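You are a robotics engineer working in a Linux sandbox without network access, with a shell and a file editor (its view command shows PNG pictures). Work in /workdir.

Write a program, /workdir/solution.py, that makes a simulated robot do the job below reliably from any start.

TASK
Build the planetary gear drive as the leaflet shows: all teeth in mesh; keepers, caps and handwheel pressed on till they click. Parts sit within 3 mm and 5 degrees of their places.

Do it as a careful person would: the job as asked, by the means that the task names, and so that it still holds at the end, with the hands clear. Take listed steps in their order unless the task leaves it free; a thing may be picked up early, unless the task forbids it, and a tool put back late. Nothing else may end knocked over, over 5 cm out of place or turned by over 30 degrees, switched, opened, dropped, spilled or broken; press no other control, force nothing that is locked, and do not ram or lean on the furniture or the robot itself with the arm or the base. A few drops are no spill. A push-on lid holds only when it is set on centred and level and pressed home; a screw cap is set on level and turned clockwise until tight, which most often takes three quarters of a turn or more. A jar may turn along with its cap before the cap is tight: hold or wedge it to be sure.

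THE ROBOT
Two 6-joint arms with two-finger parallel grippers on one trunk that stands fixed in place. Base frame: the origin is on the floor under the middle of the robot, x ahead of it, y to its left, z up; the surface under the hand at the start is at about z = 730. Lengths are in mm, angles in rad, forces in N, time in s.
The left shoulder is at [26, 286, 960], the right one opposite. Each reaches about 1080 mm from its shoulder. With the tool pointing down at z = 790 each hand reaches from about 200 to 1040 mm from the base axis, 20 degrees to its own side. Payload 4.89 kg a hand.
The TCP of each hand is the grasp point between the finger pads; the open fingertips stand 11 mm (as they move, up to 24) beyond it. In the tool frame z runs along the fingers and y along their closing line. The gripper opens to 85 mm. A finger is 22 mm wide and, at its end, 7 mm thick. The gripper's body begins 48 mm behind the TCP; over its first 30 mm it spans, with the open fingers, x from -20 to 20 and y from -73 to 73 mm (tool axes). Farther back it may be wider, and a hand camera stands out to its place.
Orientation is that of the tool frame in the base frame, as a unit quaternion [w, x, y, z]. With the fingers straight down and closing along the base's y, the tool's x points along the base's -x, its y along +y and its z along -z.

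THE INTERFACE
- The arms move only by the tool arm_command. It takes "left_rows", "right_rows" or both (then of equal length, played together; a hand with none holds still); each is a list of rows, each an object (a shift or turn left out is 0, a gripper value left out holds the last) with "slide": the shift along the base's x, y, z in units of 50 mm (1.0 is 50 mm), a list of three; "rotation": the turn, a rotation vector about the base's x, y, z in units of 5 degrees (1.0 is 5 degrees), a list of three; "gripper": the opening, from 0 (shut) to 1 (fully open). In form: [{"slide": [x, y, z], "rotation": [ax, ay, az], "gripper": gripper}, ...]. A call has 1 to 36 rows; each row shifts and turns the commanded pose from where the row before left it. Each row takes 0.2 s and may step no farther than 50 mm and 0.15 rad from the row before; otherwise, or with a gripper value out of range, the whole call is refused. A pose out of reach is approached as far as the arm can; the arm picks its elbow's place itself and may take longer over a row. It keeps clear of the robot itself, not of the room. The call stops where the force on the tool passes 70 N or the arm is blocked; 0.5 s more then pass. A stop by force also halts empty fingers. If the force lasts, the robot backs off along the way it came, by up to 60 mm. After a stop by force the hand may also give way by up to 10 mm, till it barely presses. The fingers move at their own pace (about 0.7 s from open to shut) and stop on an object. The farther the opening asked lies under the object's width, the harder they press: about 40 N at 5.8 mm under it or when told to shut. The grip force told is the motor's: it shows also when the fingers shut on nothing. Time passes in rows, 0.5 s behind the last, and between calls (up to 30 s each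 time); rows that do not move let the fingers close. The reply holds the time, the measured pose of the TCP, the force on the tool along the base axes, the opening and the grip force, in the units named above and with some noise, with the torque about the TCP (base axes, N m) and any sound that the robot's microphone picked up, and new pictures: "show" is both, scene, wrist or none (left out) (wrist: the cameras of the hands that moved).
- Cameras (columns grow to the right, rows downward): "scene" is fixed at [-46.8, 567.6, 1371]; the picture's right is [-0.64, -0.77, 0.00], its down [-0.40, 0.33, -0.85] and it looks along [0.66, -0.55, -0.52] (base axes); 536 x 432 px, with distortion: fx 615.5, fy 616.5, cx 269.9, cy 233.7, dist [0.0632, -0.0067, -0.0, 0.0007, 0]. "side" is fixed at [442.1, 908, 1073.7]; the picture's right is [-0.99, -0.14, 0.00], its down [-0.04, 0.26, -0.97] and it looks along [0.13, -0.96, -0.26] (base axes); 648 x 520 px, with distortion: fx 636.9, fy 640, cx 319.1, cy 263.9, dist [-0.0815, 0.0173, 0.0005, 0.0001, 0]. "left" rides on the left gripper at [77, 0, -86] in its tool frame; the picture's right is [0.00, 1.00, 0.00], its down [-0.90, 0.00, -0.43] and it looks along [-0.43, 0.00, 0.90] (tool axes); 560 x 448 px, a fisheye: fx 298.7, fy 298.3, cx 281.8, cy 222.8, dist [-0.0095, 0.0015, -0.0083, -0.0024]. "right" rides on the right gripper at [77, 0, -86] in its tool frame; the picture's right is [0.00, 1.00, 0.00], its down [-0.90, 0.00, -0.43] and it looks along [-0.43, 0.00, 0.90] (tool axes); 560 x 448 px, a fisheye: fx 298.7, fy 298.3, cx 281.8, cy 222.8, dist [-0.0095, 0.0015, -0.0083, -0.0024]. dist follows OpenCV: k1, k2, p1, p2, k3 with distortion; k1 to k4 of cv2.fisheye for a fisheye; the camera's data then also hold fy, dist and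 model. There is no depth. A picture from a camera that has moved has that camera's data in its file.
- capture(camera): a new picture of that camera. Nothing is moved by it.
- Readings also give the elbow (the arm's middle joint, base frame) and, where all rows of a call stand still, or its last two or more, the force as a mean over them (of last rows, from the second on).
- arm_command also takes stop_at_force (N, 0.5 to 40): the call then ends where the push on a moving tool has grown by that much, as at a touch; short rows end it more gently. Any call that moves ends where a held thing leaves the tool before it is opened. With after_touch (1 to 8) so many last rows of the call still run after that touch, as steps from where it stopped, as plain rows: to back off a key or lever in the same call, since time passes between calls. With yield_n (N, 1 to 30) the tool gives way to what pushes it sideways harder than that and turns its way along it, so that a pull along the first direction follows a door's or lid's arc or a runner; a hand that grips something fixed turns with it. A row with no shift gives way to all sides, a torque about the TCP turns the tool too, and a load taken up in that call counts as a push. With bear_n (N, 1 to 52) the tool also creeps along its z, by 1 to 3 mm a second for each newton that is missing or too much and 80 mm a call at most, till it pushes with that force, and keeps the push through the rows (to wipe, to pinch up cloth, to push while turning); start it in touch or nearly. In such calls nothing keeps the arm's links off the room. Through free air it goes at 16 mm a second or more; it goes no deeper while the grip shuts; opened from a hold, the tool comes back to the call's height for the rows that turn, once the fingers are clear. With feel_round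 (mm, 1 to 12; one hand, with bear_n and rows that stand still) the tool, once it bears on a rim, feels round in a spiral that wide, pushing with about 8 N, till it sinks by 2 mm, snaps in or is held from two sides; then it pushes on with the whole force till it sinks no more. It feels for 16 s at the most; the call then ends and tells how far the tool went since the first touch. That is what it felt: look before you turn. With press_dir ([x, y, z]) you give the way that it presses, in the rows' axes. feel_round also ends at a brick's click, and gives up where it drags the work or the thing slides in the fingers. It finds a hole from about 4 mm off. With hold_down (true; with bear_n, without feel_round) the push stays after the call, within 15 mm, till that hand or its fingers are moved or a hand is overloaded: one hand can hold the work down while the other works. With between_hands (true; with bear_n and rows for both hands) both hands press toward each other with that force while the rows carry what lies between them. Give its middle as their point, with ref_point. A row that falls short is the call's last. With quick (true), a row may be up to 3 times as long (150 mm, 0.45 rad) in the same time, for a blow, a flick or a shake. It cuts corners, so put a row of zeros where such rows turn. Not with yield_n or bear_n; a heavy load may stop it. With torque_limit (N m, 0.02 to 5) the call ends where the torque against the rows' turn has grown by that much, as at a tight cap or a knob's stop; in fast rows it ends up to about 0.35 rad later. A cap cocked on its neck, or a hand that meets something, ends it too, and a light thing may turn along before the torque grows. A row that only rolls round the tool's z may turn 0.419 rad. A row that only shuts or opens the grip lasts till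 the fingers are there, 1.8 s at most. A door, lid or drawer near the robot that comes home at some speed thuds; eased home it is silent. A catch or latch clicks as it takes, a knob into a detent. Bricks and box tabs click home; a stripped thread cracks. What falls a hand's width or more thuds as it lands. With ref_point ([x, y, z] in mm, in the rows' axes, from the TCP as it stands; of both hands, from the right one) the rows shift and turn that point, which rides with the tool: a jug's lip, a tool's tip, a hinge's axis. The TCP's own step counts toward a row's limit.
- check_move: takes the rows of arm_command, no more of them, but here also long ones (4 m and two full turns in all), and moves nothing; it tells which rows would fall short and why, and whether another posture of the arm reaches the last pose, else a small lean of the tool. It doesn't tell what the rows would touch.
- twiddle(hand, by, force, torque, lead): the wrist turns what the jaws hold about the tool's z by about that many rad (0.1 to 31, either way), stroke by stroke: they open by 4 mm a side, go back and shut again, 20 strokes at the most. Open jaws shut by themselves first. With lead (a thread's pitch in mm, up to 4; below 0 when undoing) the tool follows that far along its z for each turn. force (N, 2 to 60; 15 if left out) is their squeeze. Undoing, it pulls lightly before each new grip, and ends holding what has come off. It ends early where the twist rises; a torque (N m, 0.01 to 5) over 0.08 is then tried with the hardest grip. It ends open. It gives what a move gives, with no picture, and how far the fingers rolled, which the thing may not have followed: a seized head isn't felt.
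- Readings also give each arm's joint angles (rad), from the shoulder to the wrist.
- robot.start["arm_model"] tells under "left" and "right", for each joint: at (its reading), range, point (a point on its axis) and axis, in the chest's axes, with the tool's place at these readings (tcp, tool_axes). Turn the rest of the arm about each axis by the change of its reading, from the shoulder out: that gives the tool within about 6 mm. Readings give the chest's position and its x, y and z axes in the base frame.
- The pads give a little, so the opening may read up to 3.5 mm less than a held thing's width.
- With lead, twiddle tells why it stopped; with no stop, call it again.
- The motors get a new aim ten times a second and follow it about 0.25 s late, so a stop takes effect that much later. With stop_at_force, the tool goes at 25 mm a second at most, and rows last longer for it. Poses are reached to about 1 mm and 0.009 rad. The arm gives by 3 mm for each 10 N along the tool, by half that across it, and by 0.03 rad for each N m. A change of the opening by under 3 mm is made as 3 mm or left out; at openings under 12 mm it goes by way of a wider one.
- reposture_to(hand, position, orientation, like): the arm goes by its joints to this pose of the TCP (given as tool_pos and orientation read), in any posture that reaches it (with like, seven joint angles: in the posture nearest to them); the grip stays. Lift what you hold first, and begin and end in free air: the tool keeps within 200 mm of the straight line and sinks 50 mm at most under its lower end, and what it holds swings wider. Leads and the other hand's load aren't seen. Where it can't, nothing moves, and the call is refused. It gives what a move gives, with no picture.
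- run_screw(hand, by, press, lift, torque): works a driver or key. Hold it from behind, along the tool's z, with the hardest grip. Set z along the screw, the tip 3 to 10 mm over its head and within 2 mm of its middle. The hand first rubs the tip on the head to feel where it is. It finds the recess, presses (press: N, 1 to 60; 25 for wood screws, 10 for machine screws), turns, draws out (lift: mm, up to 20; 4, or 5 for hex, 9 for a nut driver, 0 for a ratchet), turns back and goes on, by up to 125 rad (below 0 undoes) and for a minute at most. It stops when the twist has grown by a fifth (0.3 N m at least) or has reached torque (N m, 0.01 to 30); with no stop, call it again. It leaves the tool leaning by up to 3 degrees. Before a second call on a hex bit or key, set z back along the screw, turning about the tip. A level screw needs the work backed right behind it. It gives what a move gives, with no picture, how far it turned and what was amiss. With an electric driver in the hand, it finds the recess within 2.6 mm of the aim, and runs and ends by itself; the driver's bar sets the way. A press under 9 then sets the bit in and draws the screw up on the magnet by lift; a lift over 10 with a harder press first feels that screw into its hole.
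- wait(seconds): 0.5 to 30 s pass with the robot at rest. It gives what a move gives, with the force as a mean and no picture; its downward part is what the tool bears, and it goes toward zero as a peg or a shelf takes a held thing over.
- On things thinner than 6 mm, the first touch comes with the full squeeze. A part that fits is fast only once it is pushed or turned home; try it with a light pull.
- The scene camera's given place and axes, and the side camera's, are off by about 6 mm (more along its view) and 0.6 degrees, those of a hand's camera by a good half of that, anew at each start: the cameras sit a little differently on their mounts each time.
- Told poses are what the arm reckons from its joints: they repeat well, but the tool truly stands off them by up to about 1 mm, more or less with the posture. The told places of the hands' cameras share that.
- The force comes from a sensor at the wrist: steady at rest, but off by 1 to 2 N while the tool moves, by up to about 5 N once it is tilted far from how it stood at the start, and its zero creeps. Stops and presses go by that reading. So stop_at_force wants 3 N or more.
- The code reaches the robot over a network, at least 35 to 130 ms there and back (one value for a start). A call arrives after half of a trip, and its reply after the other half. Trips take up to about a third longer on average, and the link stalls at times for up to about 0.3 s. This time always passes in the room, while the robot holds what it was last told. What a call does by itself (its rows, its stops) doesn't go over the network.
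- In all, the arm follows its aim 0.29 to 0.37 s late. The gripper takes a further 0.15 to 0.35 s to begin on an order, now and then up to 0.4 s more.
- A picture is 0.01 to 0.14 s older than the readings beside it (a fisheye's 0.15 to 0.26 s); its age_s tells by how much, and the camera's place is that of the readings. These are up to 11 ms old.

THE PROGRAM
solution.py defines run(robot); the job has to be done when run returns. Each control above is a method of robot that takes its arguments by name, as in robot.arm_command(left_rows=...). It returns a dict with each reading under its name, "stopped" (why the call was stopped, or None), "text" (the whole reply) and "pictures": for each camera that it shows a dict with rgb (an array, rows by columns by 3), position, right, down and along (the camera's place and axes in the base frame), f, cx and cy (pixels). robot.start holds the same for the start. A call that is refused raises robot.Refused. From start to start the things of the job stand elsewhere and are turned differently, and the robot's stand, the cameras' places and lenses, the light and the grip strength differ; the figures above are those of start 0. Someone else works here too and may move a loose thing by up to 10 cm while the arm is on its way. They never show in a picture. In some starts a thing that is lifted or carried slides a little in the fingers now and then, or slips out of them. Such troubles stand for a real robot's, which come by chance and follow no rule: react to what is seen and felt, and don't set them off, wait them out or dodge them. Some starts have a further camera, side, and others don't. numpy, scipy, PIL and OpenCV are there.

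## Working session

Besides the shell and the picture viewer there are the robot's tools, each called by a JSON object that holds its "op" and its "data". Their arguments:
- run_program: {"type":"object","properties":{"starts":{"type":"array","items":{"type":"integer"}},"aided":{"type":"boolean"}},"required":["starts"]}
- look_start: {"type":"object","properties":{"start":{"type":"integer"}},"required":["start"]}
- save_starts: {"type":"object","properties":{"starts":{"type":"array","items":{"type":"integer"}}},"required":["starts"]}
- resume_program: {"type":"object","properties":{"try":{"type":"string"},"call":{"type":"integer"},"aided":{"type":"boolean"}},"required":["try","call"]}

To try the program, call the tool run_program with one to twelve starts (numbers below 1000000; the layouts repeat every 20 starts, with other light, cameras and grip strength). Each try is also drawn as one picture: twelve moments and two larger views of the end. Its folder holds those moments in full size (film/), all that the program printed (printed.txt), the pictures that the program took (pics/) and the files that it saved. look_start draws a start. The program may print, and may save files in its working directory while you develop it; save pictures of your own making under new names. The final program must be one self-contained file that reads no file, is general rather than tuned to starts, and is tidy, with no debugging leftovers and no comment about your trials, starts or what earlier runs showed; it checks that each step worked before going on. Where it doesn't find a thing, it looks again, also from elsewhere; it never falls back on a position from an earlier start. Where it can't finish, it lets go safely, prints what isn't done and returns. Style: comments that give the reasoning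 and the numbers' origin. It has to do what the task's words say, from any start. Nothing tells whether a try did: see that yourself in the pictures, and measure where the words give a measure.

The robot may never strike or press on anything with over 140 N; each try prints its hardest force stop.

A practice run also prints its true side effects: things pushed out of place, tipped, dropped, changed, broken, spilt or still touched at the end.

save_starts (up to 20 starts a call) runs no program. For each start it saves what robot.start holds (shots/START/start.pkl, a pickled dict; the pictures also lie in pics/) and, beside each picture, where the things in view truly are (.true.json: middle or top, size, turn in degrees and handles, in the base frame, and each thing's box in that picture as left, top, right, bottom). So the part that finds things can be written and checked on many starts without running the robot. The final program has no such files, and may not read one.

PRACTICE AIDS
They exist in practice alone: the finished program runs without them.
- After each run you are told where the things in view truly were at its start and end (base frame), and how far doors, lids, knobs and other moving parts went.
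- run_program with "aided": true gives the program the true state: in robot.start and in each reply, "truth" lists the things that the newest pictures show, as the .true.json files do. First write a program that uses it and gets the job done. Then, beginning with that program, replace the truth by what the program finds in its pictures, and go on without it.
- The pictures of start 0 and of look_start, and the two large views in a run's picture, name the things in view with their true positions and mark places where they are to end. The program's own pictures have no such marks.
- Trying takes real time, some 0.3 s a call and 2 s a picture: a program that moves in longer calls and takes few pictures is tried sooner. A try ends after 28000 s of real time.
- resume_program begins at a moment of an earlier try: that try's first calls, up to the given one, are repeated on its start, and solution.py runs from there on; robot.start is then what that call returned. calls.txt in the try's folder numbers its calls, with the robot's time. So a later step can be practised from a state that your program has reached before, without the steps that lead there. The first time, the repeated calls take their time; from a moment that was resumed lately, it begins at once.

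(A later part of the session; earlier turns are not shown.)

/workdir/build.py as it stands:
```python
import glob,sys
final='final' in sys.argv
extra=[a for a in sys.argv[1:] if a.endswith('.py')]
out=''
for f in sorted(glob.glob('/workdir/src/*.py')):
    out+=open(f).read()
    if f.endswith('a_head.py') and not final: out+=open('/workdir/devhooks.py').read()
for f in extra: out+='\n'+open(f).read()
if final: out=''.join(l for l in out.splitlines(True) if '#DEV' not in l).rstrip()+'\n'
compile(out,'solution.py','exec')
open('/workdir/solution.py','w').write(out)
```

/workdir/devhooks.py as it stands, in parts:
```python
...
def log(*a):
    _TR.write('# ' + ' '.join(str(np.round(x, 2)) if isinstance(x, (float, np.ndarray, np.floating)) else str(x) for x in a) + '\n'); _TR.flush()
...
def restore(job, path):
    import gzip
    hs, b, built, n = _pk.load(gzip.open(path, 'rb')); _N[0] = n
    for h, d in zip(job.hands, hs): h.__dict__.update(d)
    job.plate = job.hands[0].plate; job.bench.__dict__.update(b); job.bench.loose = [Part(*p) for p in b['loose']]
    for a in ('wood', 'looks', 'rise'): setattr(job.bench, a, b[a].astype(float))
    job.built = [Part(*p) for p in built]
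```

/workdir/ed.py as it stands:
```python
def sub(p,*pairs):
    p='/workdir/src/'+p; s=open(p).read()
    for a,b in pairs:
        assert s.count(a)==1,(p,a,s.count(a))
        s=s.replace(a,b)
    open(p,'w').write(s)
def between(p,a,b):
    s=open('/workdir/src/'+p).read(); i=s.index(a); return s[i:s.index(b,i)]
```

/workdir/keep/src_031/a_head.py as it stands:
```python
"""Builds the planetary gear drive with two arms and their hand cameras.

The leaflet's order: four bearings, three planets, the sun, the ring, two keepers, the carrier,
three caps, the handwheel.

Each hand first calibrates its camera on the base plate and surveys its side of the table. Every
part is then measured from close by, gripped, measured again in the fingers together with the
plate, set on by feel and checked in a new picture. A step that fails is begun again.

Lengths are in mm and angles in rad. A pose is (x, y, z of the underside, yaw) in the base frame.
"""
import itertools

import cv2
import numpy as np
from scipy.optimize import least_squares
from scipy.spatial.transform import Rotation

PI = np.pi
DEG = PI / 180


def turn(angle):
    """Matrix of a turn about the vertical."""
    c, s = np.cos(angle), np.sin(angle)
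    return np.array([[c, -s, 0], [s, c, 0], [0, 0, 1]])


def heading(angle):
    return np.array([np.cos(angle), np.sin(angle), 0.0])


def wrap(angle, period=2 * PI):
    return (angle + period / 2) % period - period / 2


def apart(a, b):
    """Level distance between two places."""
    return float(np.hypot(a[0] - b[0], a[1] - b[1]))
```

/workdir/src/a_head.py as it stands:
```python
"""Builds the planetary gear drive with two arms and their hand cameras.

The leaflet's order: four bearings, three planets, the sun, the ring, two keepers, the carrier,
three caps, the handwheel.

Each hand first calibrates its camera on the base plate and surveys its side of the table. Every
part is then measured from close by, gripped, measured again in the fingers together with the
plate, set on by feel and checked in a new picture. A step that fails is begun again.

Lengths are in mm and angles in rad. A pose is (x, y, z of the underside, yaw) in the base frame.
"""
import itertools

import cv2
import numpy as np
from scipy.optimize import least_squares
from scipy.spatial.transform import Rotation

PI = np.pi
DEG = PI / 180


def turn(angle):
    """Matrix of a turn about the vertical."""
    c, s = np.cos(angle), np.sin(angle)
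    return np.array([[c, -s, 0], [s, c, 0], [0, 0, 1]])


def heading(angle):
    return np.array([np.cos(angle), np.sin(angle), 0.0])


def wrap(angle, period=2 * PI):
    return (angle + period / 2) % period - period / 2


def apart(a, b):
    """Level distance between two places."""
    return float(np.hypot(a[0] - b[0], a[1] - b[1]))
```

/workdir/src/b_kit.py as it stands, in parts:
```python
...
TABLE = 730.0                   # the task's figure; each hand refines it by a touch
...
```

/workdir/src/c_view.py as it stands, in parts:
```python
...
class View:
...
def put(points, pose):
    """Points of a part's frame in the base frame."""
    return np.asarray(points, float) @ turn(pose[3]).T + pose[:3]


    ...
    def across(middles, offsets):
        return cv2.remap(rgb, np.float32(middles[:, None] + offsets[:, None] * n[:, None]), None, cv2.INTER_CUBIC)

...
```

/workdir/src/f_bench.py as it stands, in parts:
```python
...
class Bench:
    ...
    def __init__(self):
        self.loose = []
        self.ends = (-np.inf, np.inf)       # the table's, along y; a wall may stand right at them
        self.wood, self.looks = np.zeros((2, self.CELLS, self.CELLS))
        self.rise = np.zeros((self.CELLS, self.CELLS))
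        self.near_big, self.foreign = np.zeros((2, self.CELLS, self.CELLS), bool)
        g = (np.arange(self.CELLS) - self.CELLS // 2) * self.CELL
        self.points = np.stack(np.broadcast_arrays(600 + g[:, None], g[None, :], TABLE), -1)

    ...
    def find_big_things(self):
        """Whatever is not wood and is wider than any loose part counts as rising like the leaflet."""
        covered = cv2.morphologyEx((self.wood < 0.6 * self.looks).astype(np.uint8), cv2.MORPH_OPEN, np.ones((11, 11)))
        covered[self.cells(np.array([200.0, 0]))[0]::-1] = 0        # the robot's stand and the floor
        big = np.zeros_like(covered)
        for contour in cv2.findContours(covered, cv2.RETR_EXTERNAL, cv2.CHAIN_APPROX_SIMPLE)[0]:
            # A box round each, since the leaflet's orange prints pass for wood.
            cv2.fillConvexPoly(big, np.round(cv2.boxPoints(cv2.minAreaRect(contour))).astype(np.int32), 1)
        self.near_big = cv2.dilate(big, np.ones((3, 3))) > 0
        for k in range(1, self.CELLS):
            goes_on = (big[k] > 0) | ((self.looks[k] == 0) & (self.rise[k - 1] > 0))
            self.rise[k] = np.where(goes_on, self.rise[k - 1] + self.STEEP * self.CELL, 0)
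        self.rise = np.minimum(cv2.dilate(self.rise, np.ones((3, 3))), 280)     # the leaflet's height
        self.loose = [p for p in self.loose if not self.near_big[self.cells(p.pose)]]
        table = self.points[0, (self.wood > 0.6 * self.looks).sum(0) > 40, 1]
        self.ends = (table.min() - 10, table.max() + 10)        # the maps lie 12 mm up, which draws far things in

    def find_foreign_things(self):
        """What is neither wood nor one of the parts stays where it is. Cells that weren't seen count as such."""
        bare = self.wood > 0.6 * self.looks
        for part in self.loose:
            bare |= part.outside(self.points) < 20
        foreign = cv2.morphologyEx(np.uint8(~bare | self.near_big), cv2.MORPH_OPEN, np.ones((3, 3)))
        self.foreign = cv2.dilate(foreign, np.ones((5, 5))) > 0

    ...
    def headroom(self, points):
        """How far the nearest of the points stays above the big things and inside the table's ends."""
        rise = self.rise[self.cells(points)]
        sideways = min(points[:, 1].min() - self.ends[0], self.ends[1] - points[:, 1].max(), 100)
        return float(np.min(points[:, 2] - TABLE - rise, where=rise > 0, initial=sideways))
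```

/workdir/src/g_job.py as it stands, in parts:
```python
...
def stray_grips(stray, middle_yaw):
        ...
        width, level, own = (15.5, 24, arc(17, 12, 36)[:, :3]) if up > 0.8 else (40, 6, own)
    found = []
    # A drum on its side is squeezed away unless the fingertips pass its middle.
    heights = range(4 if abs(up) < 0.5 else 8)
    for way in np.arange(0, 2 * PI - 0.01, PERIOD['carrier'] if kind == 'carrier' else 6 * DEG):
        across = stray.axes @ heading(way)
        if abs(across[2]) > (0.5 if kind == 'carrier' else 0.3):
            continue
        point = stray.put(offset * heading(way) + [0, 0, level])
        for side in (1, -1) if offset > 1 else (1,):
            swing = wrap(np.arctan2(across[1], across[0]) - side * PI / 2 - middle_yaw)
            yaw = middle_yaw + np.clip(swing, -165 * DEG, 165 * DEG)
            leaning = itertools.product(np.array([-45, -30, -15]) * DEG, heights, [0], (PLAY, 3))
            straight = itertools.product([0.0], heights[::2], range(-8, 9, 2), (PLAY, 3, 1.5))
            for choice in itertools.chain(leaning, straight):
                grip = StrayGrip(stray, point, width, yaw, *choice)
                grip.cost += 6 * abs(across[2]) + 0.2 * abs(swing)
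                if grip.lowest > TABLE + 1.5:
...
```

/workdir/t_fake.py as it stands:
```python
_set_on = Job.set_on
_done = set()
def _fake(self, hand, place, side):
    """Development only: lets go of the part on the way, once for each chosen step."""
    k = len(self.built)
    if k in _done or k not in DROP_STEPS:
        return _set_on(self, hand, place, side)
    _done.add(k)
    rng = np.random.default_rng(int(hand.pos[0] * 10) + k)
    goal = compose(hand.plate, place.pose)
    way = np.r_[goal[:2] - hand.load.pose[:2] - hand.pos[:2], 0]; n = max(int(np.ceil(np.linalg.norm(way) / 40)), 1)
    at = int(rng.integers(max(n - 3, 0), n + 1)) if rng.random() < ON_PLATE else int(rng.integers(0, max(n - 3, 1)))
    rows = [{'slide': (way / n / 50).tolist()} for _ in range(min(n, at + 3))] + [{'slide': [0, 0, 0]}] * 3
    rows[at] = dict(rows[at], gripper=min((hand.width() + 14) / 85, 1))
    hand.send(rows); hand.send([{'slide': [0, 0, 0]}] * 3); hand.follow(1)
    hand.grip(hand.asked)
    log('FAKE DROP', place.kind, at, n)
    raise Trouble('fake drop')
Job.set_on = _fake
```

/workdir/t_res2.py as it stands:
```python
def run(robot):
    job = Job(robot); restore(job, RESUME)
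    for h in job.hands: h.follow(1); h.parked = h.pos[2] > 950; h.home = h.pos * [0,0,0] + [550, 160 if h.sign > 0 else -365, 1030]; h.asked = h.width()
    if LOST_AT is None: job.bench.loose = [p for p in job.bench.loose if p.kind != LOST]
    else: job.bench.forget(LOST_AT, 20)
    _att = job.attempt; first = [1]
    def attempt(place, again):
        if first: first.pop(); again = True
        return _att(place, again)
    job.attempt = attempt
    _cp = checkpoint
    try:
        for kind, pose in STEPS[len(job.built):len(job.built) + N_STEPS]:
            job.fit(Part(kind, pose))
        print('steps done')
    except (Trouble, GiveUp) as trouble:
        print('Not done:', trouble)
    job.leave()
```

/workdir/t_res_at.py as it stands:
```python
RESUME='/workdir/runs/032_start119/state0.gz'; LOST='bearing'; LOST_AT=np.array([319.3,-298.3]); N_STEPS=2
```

View /workdir/v/a.png

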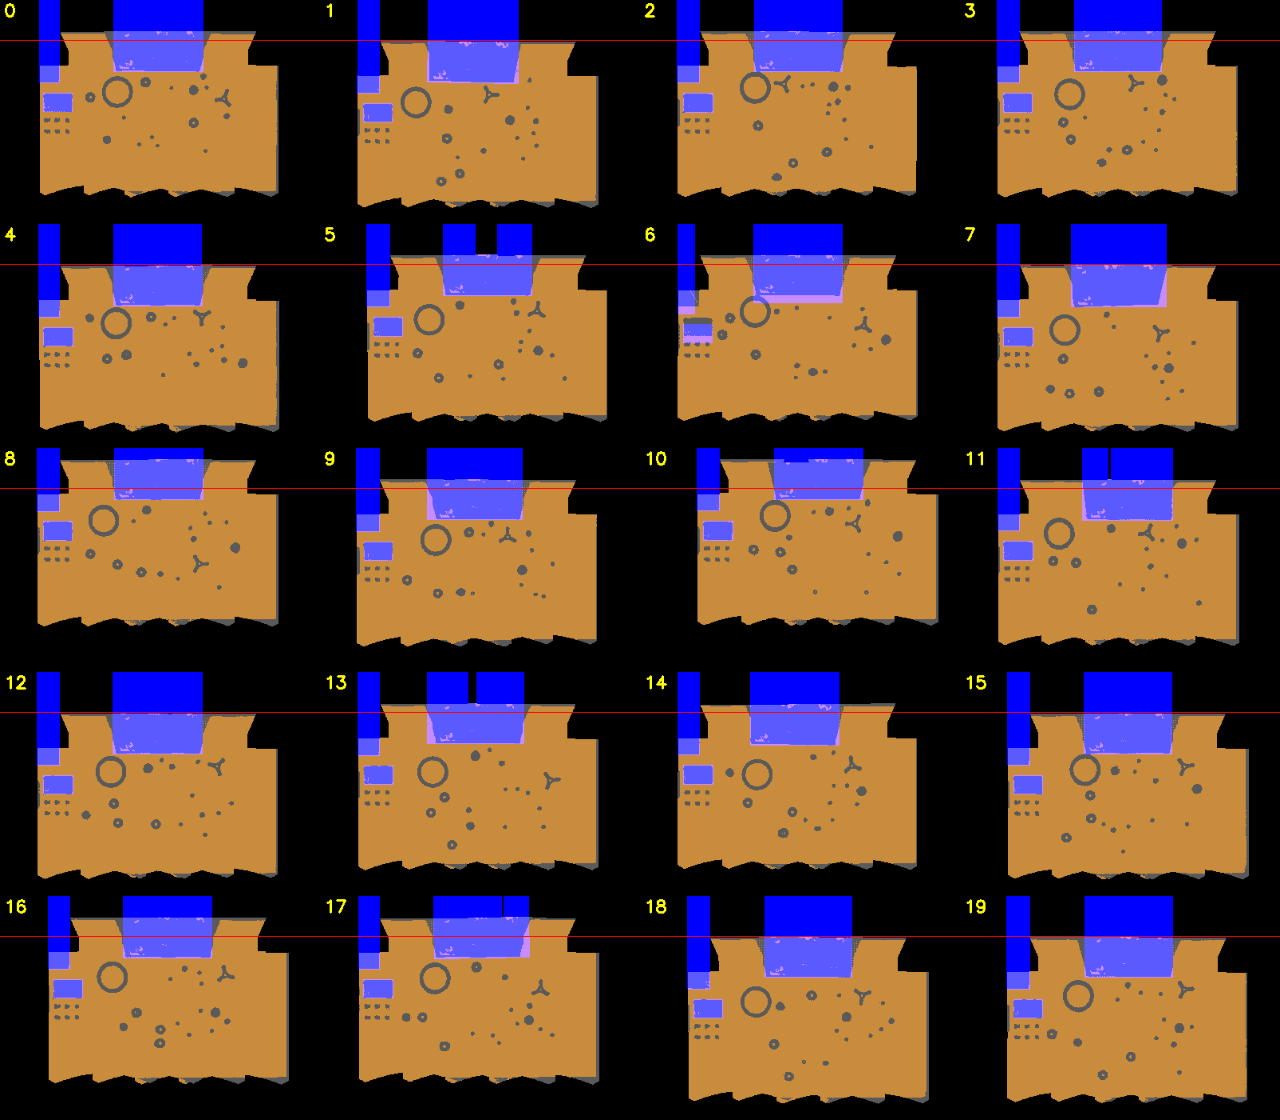

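```bash
cd /workdir && python3 - <<'E'
import sys; sys.path.insert(0,'/workdir')
from ed import *
sub('f_bench.py',
("""        self.ends = (-np.inf, np.inf)       # the table's, along y; a wall may stand right at them
""","""        self.ends = (-np.inf, np.inf, np.inf)       # the table's right, left and far one; a wall may stand at each
"""),
("""        table = self.points[0, (self.wood > 0.6 * self.looks).sum(0) > 40, 1]
        self.ends = (table.min() - 10, table.max() + 10)        # the maps lie 12 mm up, which draws far things in
""","""        bare = self.wood > 0.6 * self.looks
        x, y = self.points[bare.sum(1) > 40, 0, 0], self.points[0, bare.sum(0) > 40, 1]
        self.ends = (y.min() - 10, y.max() + 10, x.max() + 10)      # the maps lie 12 mm up, which draws far things in
"""),
("""        sideways = min(points[:, 1].min() - self.ends[0], self.ends[1] - points[:, 1].max(), 100)
        return float(np.min(points[:, 2] - TABLE - rise, where=rise > 0, initial=sideways))
""","""        x, y, z = points.T
        inside = min(y.min() - self.ends[0], self.ends[1] - y.max(), self.ends[2] - x.max(), 100)
        return float(np.min(z - TABLE - rise, where=rise > 0, initial=inside))
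"""),
)
s=open('t_res2.py').read().replace("restore(job, RESUME)\n","restore(job, RESUME); job.bench.rise[:] = 0; job.bench.find_big_things(); log('ends', job.bench.ends)\n")
open('t_res2.py','w').write(s)
E
python3 build.py t_res2.py t_res_at.py; grep -n "headroom(" src/*.py
```

```text
src/f_bench.py:70:    def headroom(self, points):
src/g_job.py:121:                and self.bench.headroom(hand.hull(pos, yaw, opening, lean)) > margin)
src/g_job.py:138:            return min(self.bench.headroom(hull), (1.01 - hand.stretch(pose[:3], hand_axes(*pose[3:]))) * REACH)
src/g_job.py:294:            headroom = self.bench.headroom(np.vstack([hull, hand.hull(upright, 0.0, 85)]))
src/g_job.py:414:            headroom = self.bench.headroom(hand.hull(pose[:3], pose[3], width + 2 * play))
```

{"op": "resume_program", "data": {"try": "032_start119", "call": 75}}

```text
start 119: the program ran to its end; ended at 460 s after 161 calls; force stops 0; side effects: none; picture: runs/034_start119/film.png
truly, at the start (base frame, mm): ball bearing middle [320.0, -299.0, 735.0], turned 49.0 degrees; ball bearing middle [719.0, -105.0, 735.0], turned -159.0 degrees; ball bearing middle [548.0, -361.0, 735.0], turned -131.0 degrees; ball bearing middle [585.0, -221.0, 735.0], turned 49.0 degrees; planet gear middle [513.0, 343.0, 736.0], turned -37.0 degrees; planet gear middle [307.0, 86.0, 736.0], turned -37.0 degrees; planet gear middle [398.0, -55.0, 736.0], turned -40.0 degrees; sun gear middle [469.0, 213.0, 747.0], turned 47.0 degrees; ring gear middle [703.0, 208.0, 736.0], turned -83.0 degrees; planet carrier middle [727.0, -319.0, 735.0], turned 64.0 degrees; pin cap middle [714.0, -205.0, 736.0], turned 92.0 degrees; pin cap middle [683.0, 12.0, 736.0], turned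 167.0 degrees; pin cap middle [491.0, -182.0, 736.0], turned 111.0 degrees; ribbed handwheel middle [542.0, -298.0, 738.0], turned 174.0 degrees; ring keeper middle [752.0, -40.0, 740.0], turned -102.0 degrees; ring keeper middle [458.0, -270.0, 740.0], turned 133.0 degrees
truly, at the end (base frame, mm): ball bearing middle [576.0, -40.0, 743.0], turned -141.0 degrees; ball bearing middle [719.0, -105.0, 735.0], turned -159.0 degrees; ball bearing middle [548.0, -361.0, 735.0], turned -131.0 degrees; ball bearing middle [616.0, -40.0, 743.0], turned 52.0 degrees; planet gear middle [513.0, 343.0, 736.0], turned -37.0 degrees; planet gear middle [307.0, 86.0, 736.0], turned -37.0 degrees; planet gear middle [394.0, -55.0, 736.0], turned -39.0 degrees; sun gear middle [469.0, 213.0, 747.0], turned 47.0 degrees; ring gear middle [703.0, 208.0, 736.0], turned -83.0 degrees; planet carrier middle [727.0, -319.0, 735.0], turned 64.0 degrees; pin cap middle [714.0, -205.0, 736.0], turned 92.0 degrees; pin cap middle [683.0, 12.0, 736.0], turned 167.0 degrees; pin cap middle [491.0, -182.0, 736.0], turned 111.0 degrees; ribbed handwheel middle [542.0, -298.0, 738.0], turned 174.0 degrees; ring keeper middle [752.0, -40.0, 740.0], turned -102.0 degrees; ring keeper middle [458.0, -270.0, 740.0], turned 133.0 degrees
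steps done
```

```bash
cd /workdir && echo "RESUME='/workdir/runs/032_start117/state11.gz'; LOST='carrier'; LOST_AT=None; N_STEPS=1" > t_res_at.py; python3 build.py t_res2.py t_res_at.py
```

```text
(no output)
```

{"op": "resume_program", "data": {"try": "032_start117", "call": 751}}

```text
start 117: the program ran to its end; ended at 1740 s after 132 calls; force stops 0; side effects: none; picture: runs/035_start117/film.png
truly, at the start (base frame, mm): ball bearing middle [632.0, -156.0, 735.0], turned -110.0 degrees; ball bearing middle [514.0, 37.0, 735.0], turned 32.0 degrees; ball bearing middle [504.0, -65.0, 735.0], turned 81.0 degrees; ball bearing middle [534.0, -304.0, 735.0], turned -45.0 degrees; planet gear middle [849.0, 18.0, 736.0], turned -103.0 degrees; planet gear middle [598.0, 289.0, 736.0], turned -86.0 degrees; planet gear middle [451.0, 177.0, 736.0], turned -131.0 degrees; sun gear middle [596.0, 372.0, 747.0], turned -176.0 degrees; ring gear middle [793.0, 226.0, 736.0], turned -96.0 degrees; planet carrier middle [744.0, -305.0, 735.0], turned -92.0 degrees; pin cap middle [562.0, -187.0, 736.0], turned -96.0 degrees; pin cap middle [507.0, -364.0, 736.0], turned 173.0 degrees; pin cap middle [467.0, -95.0, 736.0], turned 5.0 degrees; ribbed handwheel middle [581.0, -246.0, 738.0], turned -80.0 degrees; ring keeper middle [794.0, -126.0, 740.0], turned 72.0 degrees; ring keeper middle [651.0, -249.0, 740.0], turned -117.0 degrees
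truly, at the end (base frame, mm): ball bearing middle [655.0, -26.0, 743.0], turned -105.0 degrees; ball bearing middle [655.0, 45.0, 743.0], turned -43.0 degrees; ball bearing middle [716.0, 10.0, 743.0], turned 158.0 degrees; ball bearing middle [676.0, 10.0, 743.0], turned 34.0 degrees; planet gear middle [656.0, -26.0, 744.0], turned -24.0 degrees; planet gear middle [656.0, 44.0, 744.0], turned -121.0 degrees; planet gear middle [716.0, 10.0, 744.0], turned -145.0 degrees; sun gear middle [676.0, 10.0, 755.0], turned 33.0 degrees; ring gear middle [676.0, 9.0, 744.0], turned 94.0 degrees; planet carrier middle [671.0, 18.0, 754.0], turned 30.0 degrees; pin cap middle [562.0, -187.0, 736.0], turned -96.0 degrees; pin cap middle [507.0, -364.0, 736.0], turned 173.0 degrees; pin cap middle [467.0, -95.0, 736.0], turned 5.0 degrees; ribbed handwheel middle [581.0, -246.0, 738.0], turned -80.0 degrees; ring keeper middle [676.0, 92.0, 749.0], turned -38.0 degrees; ring keeper middle [676.0, -74.0, 749.0], turned 128.0 degrees
Step 12: the fingers closed to 56 mm on the carrier.
Step 12: the fingers closed to 56 mm on the carrier.
Step 12: the fingers closed to 54 mm on the carrier.
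Step 12: the fingers closed to 56 mm on the carrier.
steps done
```

```bash
cd /workdir && grep "stray\|TROUBLE\|spot\|set down\|stopped in" runs/035_start117/trace.txt | cut -c1-250; grep -A7 "stray grip" runs/035_start117/trace.txt | head -24 | cut -c1-250
```

```text
# stray carrier [710.01 -85.82 746.51] axis [-0.02 -0.31  0.95] [0.81 0.5 ]
# stray grip [705.79 -69.82 764.11] [14.77  0.   -6.13] 64.7 6.0 cost 2.26 room 4.91
755 t1486 r n1  pos[706.2  -69.4  768.59] yaw15 F[-0.3, -1.9, 2.3] M[0.26, 0.04, -0.02] w55.6 g0 stopped in row 1 (right hand): the held thing left the tool; the commanded pose is now the measured one
# TROUBLE the fingers closed to 56 mm on the carrier
# stray carrier [712.35 -90.45 745.67] axis [-0.   -0.31  0.95] [0.79 0.46]
# stray grip [ 699.54 -101.51  756.62] [-49.21   0.    13.59] 64.7 6.0 cost 2.48 room 14.82
775 t1529 r n1  pos[ 699.6  -101.5   760.89] yaw-49 F[0.7, -1.6, 1.4] M[0.33, 0.12, -0.02] w56.4 g0 stopped in row 1 (right hand): the held thing left the tool; the commanded pose is now the measured one
# TROUBLE the fingers closed to 56 mm on the carrier
# stray carrier [710.58 -91.8  745.37] axis [ 0.   -0.31  0.95] [0.8  0.46]
# stray grip [ 697.46 -102.55  758.52] [-50.67   0.    14.04] 64.7 6.0 cost 2.92 room 15.71
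# TROUBLE the fingers closed to 54 mm on the carrier
# stray carrier [709.03 -94.5  744.7 ] axis [ 0.04 -0.33  0.94] [0.8  0.44]
# stray grip [706.14 -78.43 768.98] [10.18  0.   -1.1 ] 64.7 6.0 cost 4.01 room 14.67
# TROUBLE the fingers closed to 56 mm on the carrier
# stray carrier [709.67 -98.96 743.59] axis [ 0.04 -0.28  0.96] [0.79 0.43]
# stray grip [ 723.1  -112.83  754.11] [-108.52  -45.    -30.05] 64.7 3 cost 4.04 room 2.57
# spot [ 720. -220.  730.] 37.86
840 t1674 r n25 {'stop_at_force': 4} pos[ 702.3  -212.4   754.49] yaw90 F[1.9, -2.2, -0.5] M[0.21, 0.2, -0.06] w66.0 g23 stopped in row 19 (right hand): the force on the tool changed by as much as was asked; the commanded pose now lies on the row's l
# set down [ 719.71 -219.57  742.03] [ 1.9 -2.2 -0.5]
# stray carrier [ 720.19 -216.47  736.06] axis [-0.03  0.    1.  ] [0.75 0.48]
865 t1730 r n26 {'stop_at_force': 8} pos[667.5   -5.9  769.29] yaw-30 F[0.8, -1.1, 0.2] M[0.26, 0.08, 0.0] w64.8 g27 stopped in row 22 (right hand): the force on the tool changed by as much as was asked; the commanded pose now lies on the row's line,
# stray grip [705.79 -69.82 764.11] [14.77  0.   -6.13] 64.7 6.0 cost 2.26 room 4.91
752 t1478 r n6  pos[705.3  -69.7  836.89] yaw0 F[0.4, -2.7, -1.0] M[0.39, 0.03, -0.01] w77.2 g0 
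753 t1479 r n2  pos[705.4  -70.1  813.99] yaw15 F[0.1, -2.3, -0.4] M[0.35, 0.01, 0.0] w77.2 g0 
754 t1484 r n18 {'stop_at_force': 6} pos[705.6  -70.2  764.99] yaw15 F[0.7, -2.5, -0.1] M[0.39, 0.09, 0.0] w77.2 g0 
755 t1486 r n1  pos[706.2  -69.4  768.59] yaw15 F[-0.3, -1.9, 2.3] M[0.26, 0.04, -0.02] w55.6 g0 stopped in row 1 (right hand): the held thing left the tool; the commanded pose is now the measured one
756 t1487 r n1  pos[706.2  -69.3  768.69] yaw14 F[-0.1, -1.8, 1.4] M[0.29, 0.01, -0.01] w55.6 g0 
   view 6
757 t1489 r n1  pos[706.   -69.3  767.49] yaw14 F[0.7, -2.0, -0.7] M[0.32, 0.09, 0.0] w76.3 g0 
--
# stray grip [ 699.54 -101.51  756.62] [-49.21   0.    13.59] 64.7 6.0 cost 2.48 room 14.82
772 t1521 r n8  pos[ 700.   -101.1   836.39] yaw0 F[0.5, -2.8, -0.8] M[0.42, 0.03, -0.01] w77.2 g0 
773 t1522 r n2  pos[ 700.3  -101.1   806.49] yaw-49 F[-0.8, -1.8, -1.1] M[0.27, -0.14, 0.02] w77.2 g0 
774 t1526 r n18 {'stop_at_force': 6} pos[ 700.5  -101.1   757.79] yaw-49 F[0.1, -1.6, 0.1] M[0.25, 0.0, 0.0] w77.2 g0 
775 t1529 r n1  pos[ 699.6  -101.5   760.89] yaw-49 F[0.7, -1.6, 1.4] M[0.33, 0.12, -0.02] w56.4 g0 stopped in row 1 (right hand): the held thing left the tool; the commanded pose is now the measured one
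776 t1530 r n1  pos[ 699.7  -101.6   760.89] yaw-49 F[0.4, -1.6, 1.0] M[0.28, 0.08, -0.02] w56.4 g0 
   view 14
777 t1532 r n1  pos[ 699.8  -101.7   760.09] yaw-49 F[0.4, -1.3, -0.3] M[0.21, 0.04, 0.0] w77.5 g0 
--
# stray grip [ 697.46 -102.55  758.52] [-50.67   0.    14.04] 64.7 6.0 cost 2.92 room 15.71
792 t1564 r n8  pos[ 697.8  -102.3   837.59] yaw0 F[0.8, -1.7, -1.0] M[0.27, 0.09, -0.01] w77.2 g0 
793 t1566 r n2  pos[ 697.9  -102.4   808.19] yaw-51 F[-0.4, -3.0, -0.7] M[0.45, -0.08, 0.02] w77.2 g0 
794 t1570 r n18 {'stop_at_force': 6} pos[ 697.9  -101.9   759.19] yaw-51 F[0.3, -1.8, -1.0] M[0.29, 0.03, 0.01] w77.2 g0 
795 t1572 r n1  pos[ 698.8  -101.3   762.39] yaw-51 F[0.8, -1.0, 5.9] M[0.33, 0.06, -0.01] w54.4 g6 
796 t1572 r n1  pos[ 698.8  -101.4   762.39] yaw-51 F[0.5, -1.1, 5.8] M[0.33, 0.05, -0.02] w54.4 g6 
```

```bash
cd /workdir && python3 - <<'E'
import sys; sys.path.insert(0,'/workdir')
from ed import *
sub('g_job.py',
("""        point = stray.put(offset * heading(way) + [0, 0, level])
""","""        # If the part is tilted along the closing line, the fingers have to reach down to its lower side.
        point = stray.put(offset * heading(way) + [0, 0, level]) - [0, 0, width / 2 * abs(across[2])]
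"""))
E
python3 build.py t_res2.py t_res_at.py
```

```text
(no output)
```

{"op": "resume_program", "data": {"try": "032_start117", "call": 751}}

```text
start 117: the program ran to its end; ended at 1564 s after 52 calls; force stops 0; side effects: none; picture: runs/036_start117/film.png
truly, at the start (base frame, mm): ball bearing middle [632.0, -156.0, 735.0], turned -110.0 degrees; ball bearing middle [514.0, 37.0, 735.0], turned 32.0 degrees; ball bearing middle [504.0, -65.0, 735.0], turned 81.0 degrees; ball bearing middle [534.0, -304.0, 735.0], turned -45.0 degrees; planet gear middle [849.0, 18.0, 736.0], turned -103.0 degrees; planet gear middle [598.0, 289.0, 736.0], turned -86.0 degrees; planet gear middle [451.0, 177.0, 736.0], turned -131.0 degrees; sun gear middle [596.0, 372.0, 747.0], turned -176.0 degrees; ring gear middle [793.0, 226.0, 736.0], turned -96.0 degrees; planet carrier middle [744.0, -305.0, 735.0], turned -92.0 degrees; pin cap middle [562.0, -187.0, 736.0], turned -96.0 degrees; pin cap middle [507.0, -364.0, 736.0], turned 173.0 degrees; pin cap middle [467.0, -95.0, 736.0], turned 5.0 degrees; ribbed handwheel middle [581.0, -246.0, 738.0], turned -80.0 degrees; ring keeper middle [794.0, -126.0, 740.0], turned 72.0 degrees; ring keeper middle [651.0, -249.0, 740.0], turned -117.0 degrees
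truly, at the end (base frame, mm): ball bearing middle [655.0, -26.0, 743.0], turned -105.0 degrees; ball bearing middle [655.0, 45.0, 743.0], turned -43.0 degrees; ball bearing middle [716.0, 10.0, 743.0], turned 158.0 degrees; planet gear middle [656.0, -26.0, 744.0], turned -24.0 degrees; planet gear middle [656.0, 44.0, 744.0], turned -121.0 degrees; planet gear middle [716.0, 10.0, 744.0], turned -145.0 degrees; sun gear middle [676.0, 10.0, 755.0], turned 33.0 degrees; ring gear middle [676.0, 9.0, 744.0], turned 94.0 degrees; planet carrier middle [686.0, 10.0, 754.0], turned -90.0 degrees; pin cap middle [562.0, -187.0, 736.0], turned -96.0 degrees; pin cap middle [507.0, -364.0, 736.0], turned 173.0 degrees; pin cap middle [467.0, -95.0, 736.0], turned 5.0 degrees; ribbed handwheel middle [581.0, -246.0, 738.0], turned -80.0 degrees; ring keeper middle [675.0, 93.0, 749.0], turned -38.0 degrees; ring keeper middle [675.0, -73.0, 749.0], turned 128.0 degrees; gear drive base middle [675.0, 10.0, 750.0], turned -90.0 degrees
steps done
```

```bash
cd /workdir && rm -rf keep/src_036 && cp -r src keep/src_036 && echo "DROP_STEPS=range(16); ON_PLATE=0.5" > t_cfg.py && python3 build.py t_fake.py t_cfg.py
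```

```text
(no output)
```

{"op": "run_program", "data": {"starts": [121,124,127,133]}}

```text
start 121: the program ran to its end; ended at 1893 s after 1020 calls; force stops 0; side effects: none; picture: runs/037_start121/film.png
truly, at the start (base frame, mm): ball bearing middle [513.0, -186.0, 735.0], turned -128.0 degrees; ball bearing middle [664.0, -240.0, 735.0], turned 57.0 degrees; ball bearing middle [474.0, -284.0, 735.0], turned -63.0 degrees; ball bearing middle [410.0, -217.0, 735.0], turned 85.0 degrees; planet gear middle [294.0, 194.0, 736.0], turned -163.0 degrees; planet gear middle [333.0, 102.0, 736.0], turned 97.0 degrees; planet gear middle [510.0, 167.0, 736.0], turned 71.0 degrees; sun gear middle [656.0, 159.0, 747.0], turned -122.0 degrees; ring gear middle [691.0, 322.0, 736.0], turned -101.0 degrees; planet carrier middle [729.0, -58.0, 735.0], turned 179.0 degrees; pin cap middle [536.0, -269.0, 736.0], turned 118.0 degrees; pin cap middle [803.0, -250.0, 736.0], turned -54.0 degrees; pin cap middle [415.0, 112.0, 736.0], turned -138.0 degrees; ribbed handwheel middle [601.0, -151.0, 738.0], turned -119.0 degrees; ring keeper middle [594.0, -280.0, 740.0], turned 64.0 degrees; ring keeper middle [447.0, -17.0, 740.0], turned -142.0 degrees
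truly, at the end (base frame, mm): ball bearing middle [616.0, 10.0, 743.0], turned -64.0 degrees; ball bearing middle [556.0, 45.0, 743.0], turned 104.0 degrees; ball bearing middle [576.0, 10.0, 743.0], turned -69.0 degrees; ball bearing middle [556.0, -25.0, 743.0], turned -173.0 degrees; planet gear middle [616.0, 10.0, 744.0], turned -145.0 degrees; planet gear middle [556.0, 45.0, 744.0], turned 95.0 degrees; planet gear middle [556.0, -25.0, 744.0], turned 95.0 degrees; sun gear middle [576.0, 10.0, 755.0], turned -178.0 degrees; ring gear middle [576.0, 10.0, 744.0], turned 94.0 degrees; planet carrier middle [586.0, 10.0, 754.0], turned -90.0 degrees; pin cap middle [616.0, 10.0, 767.0], turned 167.0 degrees; pin cap middle [555.0, -25.0, 767.0], turned 53.0 degrees; pin cap middle [555.0, 45.0, 767.0], turned 122.0 degrees; ribbed handwheel middle [576.0, 10.0, 770.0], turned -77.0 degrees; ring keeper middle [575.0, 93.0, 749.0], turned -27.0 degrees; ring keeper middle [576.0, -73.0, 749.0], turned 157.0 degrees
Step 1: fake drop.
Step 2: fake drop.
Step 3: fake drop.
Step 4: fake drop.
Step 5: fake drop.
Step 6: fake drop.
Step 7: fake drop.
Step 8: fake drop.
Step 9: fake drop.
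Step 10: fake drop.
Step 11: fake drop.
Step 12: fake drop.
Step 13: fake drop.
Step 14: fake drop.
Step 15: fake drop.
Step 16: fake drop.
The drive is built.

start 124: the program ran to its end; ended at 1692 s after 923 calls; force stops 0; side effects: none; picture: runs/037_start124/film.png
truly, at the start (base frame, mm): ball bearing middle [447.0, -16.0, 735.0], turned -76.0 degrees; ball bearing middle [553.0, -147.0, 735.0], turned 38.0 degrees; ball bearing middle [699.0, -25.0, 735.0], turned -8.0 degrees; ball bearing middle [570.0, -259.0, 735.0], turned -23.0 degrees; planet gear middle [548.0, 168.0, 736.0], turned 70.0 degrees; planet gear middle [529.0, 266.0, 736.0], turned 118.0 degrees; planet gear middle [739.0, 45.0, 736.0], turned 126.0 degrees; sun gear middle [733.0, 353.0, 747.0], turned -59.0 degrees; ring gear middle [708.0, 220.0, 736.0], turned -94.0 degrees; planet carrier middle [732.0, -209.0, 735.0], turned 89.0 degrees; pin cap middle [591.0, -312.0, 736.0], turned -120.0 degrees; pin cap middle [686.0, -315.0, 736.0], turned -167.0 degrees; pin cap middle [732.0, -71.0, 736.0], turned -180.0 degrees; ribbed handwheel middle [507.0, -415.0, 738.0], turned -99.0 degrees; ring keeper middle [520.0, -318.0, 740.0], turned 1.0 degrees; ring keeper middle [497.0, -182.0, 740.0], turned 136.0 degrees
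truly, at the end (base frame, mm): ball bearing middle [575.0, 10.0, 743.0], turned -10.0 degrees; ball bearing middle [555.0, 45.0, 743.0], turned 49.0 degrees; ball bearing middle [555.0, -25.0, 743.0], turned 2.0 degrees; ball bearing middle [616.0, 10.0, 743.0], turned -23.0 degrees; planet gear middle [555.0, -25.0, 744.0], turned 73.0 degrees; planet gear middle [556.0, 46.0, 744.0], turned 119.0 degrees; planet gear middle [616.0, 10.0, 744.0], turned 119.0 degrees; sun gear middle [575.0, 11.0, 755.0], turned -59.0 degrees; ring gear middle [577.0, 10.0, 744.0], turned 94.0 degrees; planet carrier middle [570.0, 20.0, 754.0], turned 30.0 degrees; pin cap middle [555.0, 45.0, 767.0], turned -113.0 degrees; pin cap middle [555.0, -25.0, 767.0], turned -169.0 degrees; pin cap middle [616.0, 10.0, 767.0], turned -74.0 degrees; ribbed handwheel middle [575.0, 11.0, 770.0], turned -1.0 degrees; ring keeper middle [575.0, 93.0, 749.0], turned -17.0 degrees; ring keeper middle [575.0, -73.0, 749.0], turned -38.0 degrees
Step 1: fake drop.
Step 2: fake drop.
Step 3: fake drop.
Step 4: fake drop.
Step 5: fake drop.
Step 6: fake drop.
Step 7: fake drop.
Step 8: fake drop.
Step 9: fake drop.
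Step 10: fake drop.
Step 11: fake drop.
Step 12: fake drop.
Step 13: fake drop.
Step 14: fake drop.
Step 15: fake drop.
Step 16: fake drop.
The drive is built.

start 127: the program ran to its end; ended at 1785 s after 959 calls; force stops 0; side effects: none; picture: runs/037_start127/film.png
truly, at the start (base frame, mm): ball bearing middle [367.0, -313.0, 735.0], turned -48.0 degrees; ball bearing middle [687.0, 30.0, 735.0], turned -93.0 degrees; ball bearing middle [413.0, -212.0, 735.0], turned 13.0 degrees; ball bearing middle [608.0, -370.0, 735.0], turned -163.0 degrees; planet gear middle [527.0, 286.0, 736.0], turned -7.0 degrees; planet gear middle [353.0, 254.0, 736.0], turned 161.0 degrees; planet gear middle [362.0, 106.0, 736.0], turned 132.0 degrees; sun gear middle [377.0, 351.0, 747.0], turned -5.0 degrees; ring gear middle [673.0, 277.0, 736.0], turned 32.0 degrees; planet carrier middle [667.0, -195.0, 735.0], turned -47.0 degrees; pin cap middle [328.0, -240.0, 736.0], turned 82.0 degrees; pin cap middle [556.0, -245.0, 736.0], turned -119.0 degrees; pin cap middle [542.0, -132.0, 736.0], turned -155.0 degrees; ribbed handwheel middle [481.0, -245.0, 738.0], turned -141.0 degrees; ring keeper middle [744.0, 66.0, 740.0], turned 56.0 degrees; ring keeper middle [484.0, -174.0, 740.0], turned -46.0 degrees
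truly, at the end (base frame, mm): ball bearing middle [616.0, 10.0, 743.0], turned -60.0 degrees; ball bearing middle [555.0, 45.0, 743.0], turned -146.0 degrees; ball bearing middle [575.0, 10.0, 743.0], turned 89.0 degrees; ball bearing middle [555.0, -25.0, 743.0], turned -165.0 degrees; planet gear middle [616.0, 10.0, 744.0], turned -98.0 degrees; planet gear middle [555.0, 45.0, 744.0], turned -169.0 degrees; planet gear middle [556.0, -25.0, 744.0], turned 169.0 degrees; sun gear middle [575.0, 10.0, 755.0], turned 2.0 degrees; ring gear middle [577.0, 9.0, 744.0], turned 60.0 degrees; planet carrier middle [586.0, 10.0, 754.0], turned -90.0 degrees; pin cap middle [555.0, -25.0, 767.0], turned 82.0 degrees; pin cap middle [555.0, 45.0, 767.0], turned -116.0 degrees; pin cap middle [616.0, 10.0, 767.0], turned -79.0 degrees; ribbed handwheel middle [575.0, 10.0, 770.0], turned -122.0 degrees; ring keeper middle [575.0, 93.0, 749.0], turned 145.0 degrees; ring keeper middle [576.0, -73.0, 749.0], turned 169.0 degrees
Step 1: fake drop.
Step 2: fake drop.
Step 3: fake drop.
Step 4: the bearing is no longer where it was seen.
Step 4: fake drop.
Step 5: fake drop.
Step 6: fake drop.
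Step 7: fake drop.
Step 8: fake drop.
Step 9: fake drop.
Step 10: fake drop.
Step 11: fake drop.
Step 12: fake drop.
Step 13: fake drop.
Step 14: fake drop.
Step 15: fake drop.
Step 16: fake drop.
The drive is built.

start 133: the program ran to its end; ended at 1952 s after 1010 calls; force stops 0; side effects: none; picture: runs/037_start133/film.png
truly, at the start (base frame, mm): ball bearing middle [618.0, -189.0, 735.0], turned 110.0 degrees; ball bearing middle [427.0, -319.0, 735.0], turned -34.0 degrees; ball bearing middle [520.0, -299.0, 735.0], turned -60.0 degrees; ball bearing middle [598.0, -241.0, 735.0], turned 150.0 degrees; planet gear middle [576.0, 178.0, 736.0], turned -84.0 degrees; planet gear middle [337.0, 141.0, 736.0], turned 9.0 degrees; planet gear middle [500.0, 247.0, 736.0], turned 25.0 degrees; sun gear middle [431.0, 48.0, 747.0], turned 150.0 degrees; ring gear middle [704.0, 238.0, 736.0], turned 96.0 degrees; planet carrier middle [670.0, -349.0, 735.0], turned -53.0 degrees; pin cap middle [427.0, -126.0, 736.0], turned 38.0 degrees; pin cap middle [814.0, -49.0, 736.0], turned -82.0 degrees; pin cap middle [615.0, -129.0, 736.0], turned -24.0 degrees; ribbed handwheel middle [784.0, 23.0, 738.0], turned -86.0 degrees; ring keeper middle [510.0, 56.0, 740.0], turned 90.0 degrees; ring keeper middle [743.0, -110.0, 740.0], turned -71.0 degrees
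truly, at the end (base frame, mm): ball bearing middle [605.0, 45.0, 743.0], turned -155.0 degrees; ball bearing middle [605.0, -25.0, 743.0], turned -31.0 degrees; ball bearing middle [593.0, 89.0, 743.0], turned -70.0 degrees; ball bearing middle [666.0, 10.0, 743.0], turned 157.0 degrees; planet gear middle [606.0, 45.0, 744.0], turned 141.0 degrees; planet gear middle [666.0, 9.0, 744.0], turned -50.0 degrees; planet gear middle [606.0, -25.0, 744.0], turned 24.0 degrees; sun gear middle [626.0, 10.0, 755.0], turned 32.0 degrees; ring gear middle [627.0, 9.0, 744.0], turned -44.0 degrees; planet carrier middle [621.0, 19.0, 754.0], turned 30.0 degrees; pin cap middle [605.0, -25.0, 767.0], turned 38.0 degrees; pin cap middle [605.0, 45.0, 767.0], turned -170.0 degrees; pin cap middle [666.0, 10.0, 767.0], turned -22.0 degrees; ribbed handwheel middle [626.0, 10.0, 770.0], turned -93.0 degrees; ring keeper middle [625.0, 93.0, 749.0], turned 23.0 degrees; ring keeper middle [625.0, -73.0, 749.0], turned -137.0 degrees
Step 1: fake drop.
Step 2: fake drop.
Step 3: fake drop.
Step 4: fake drop.
Step 5: fake drop.
Step 6: fake drop.
Step 7: fake drop.
Step 8: fake drop.
Step 9: fake drop.
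Step 10: fake drop.
Step 11: fake drop.
Step 12: fake drop.
Step 13: fake drop.
Step 14: fake drop.
Step 15: fake drop.
Step 16: fake drop.
The drive is built.
```

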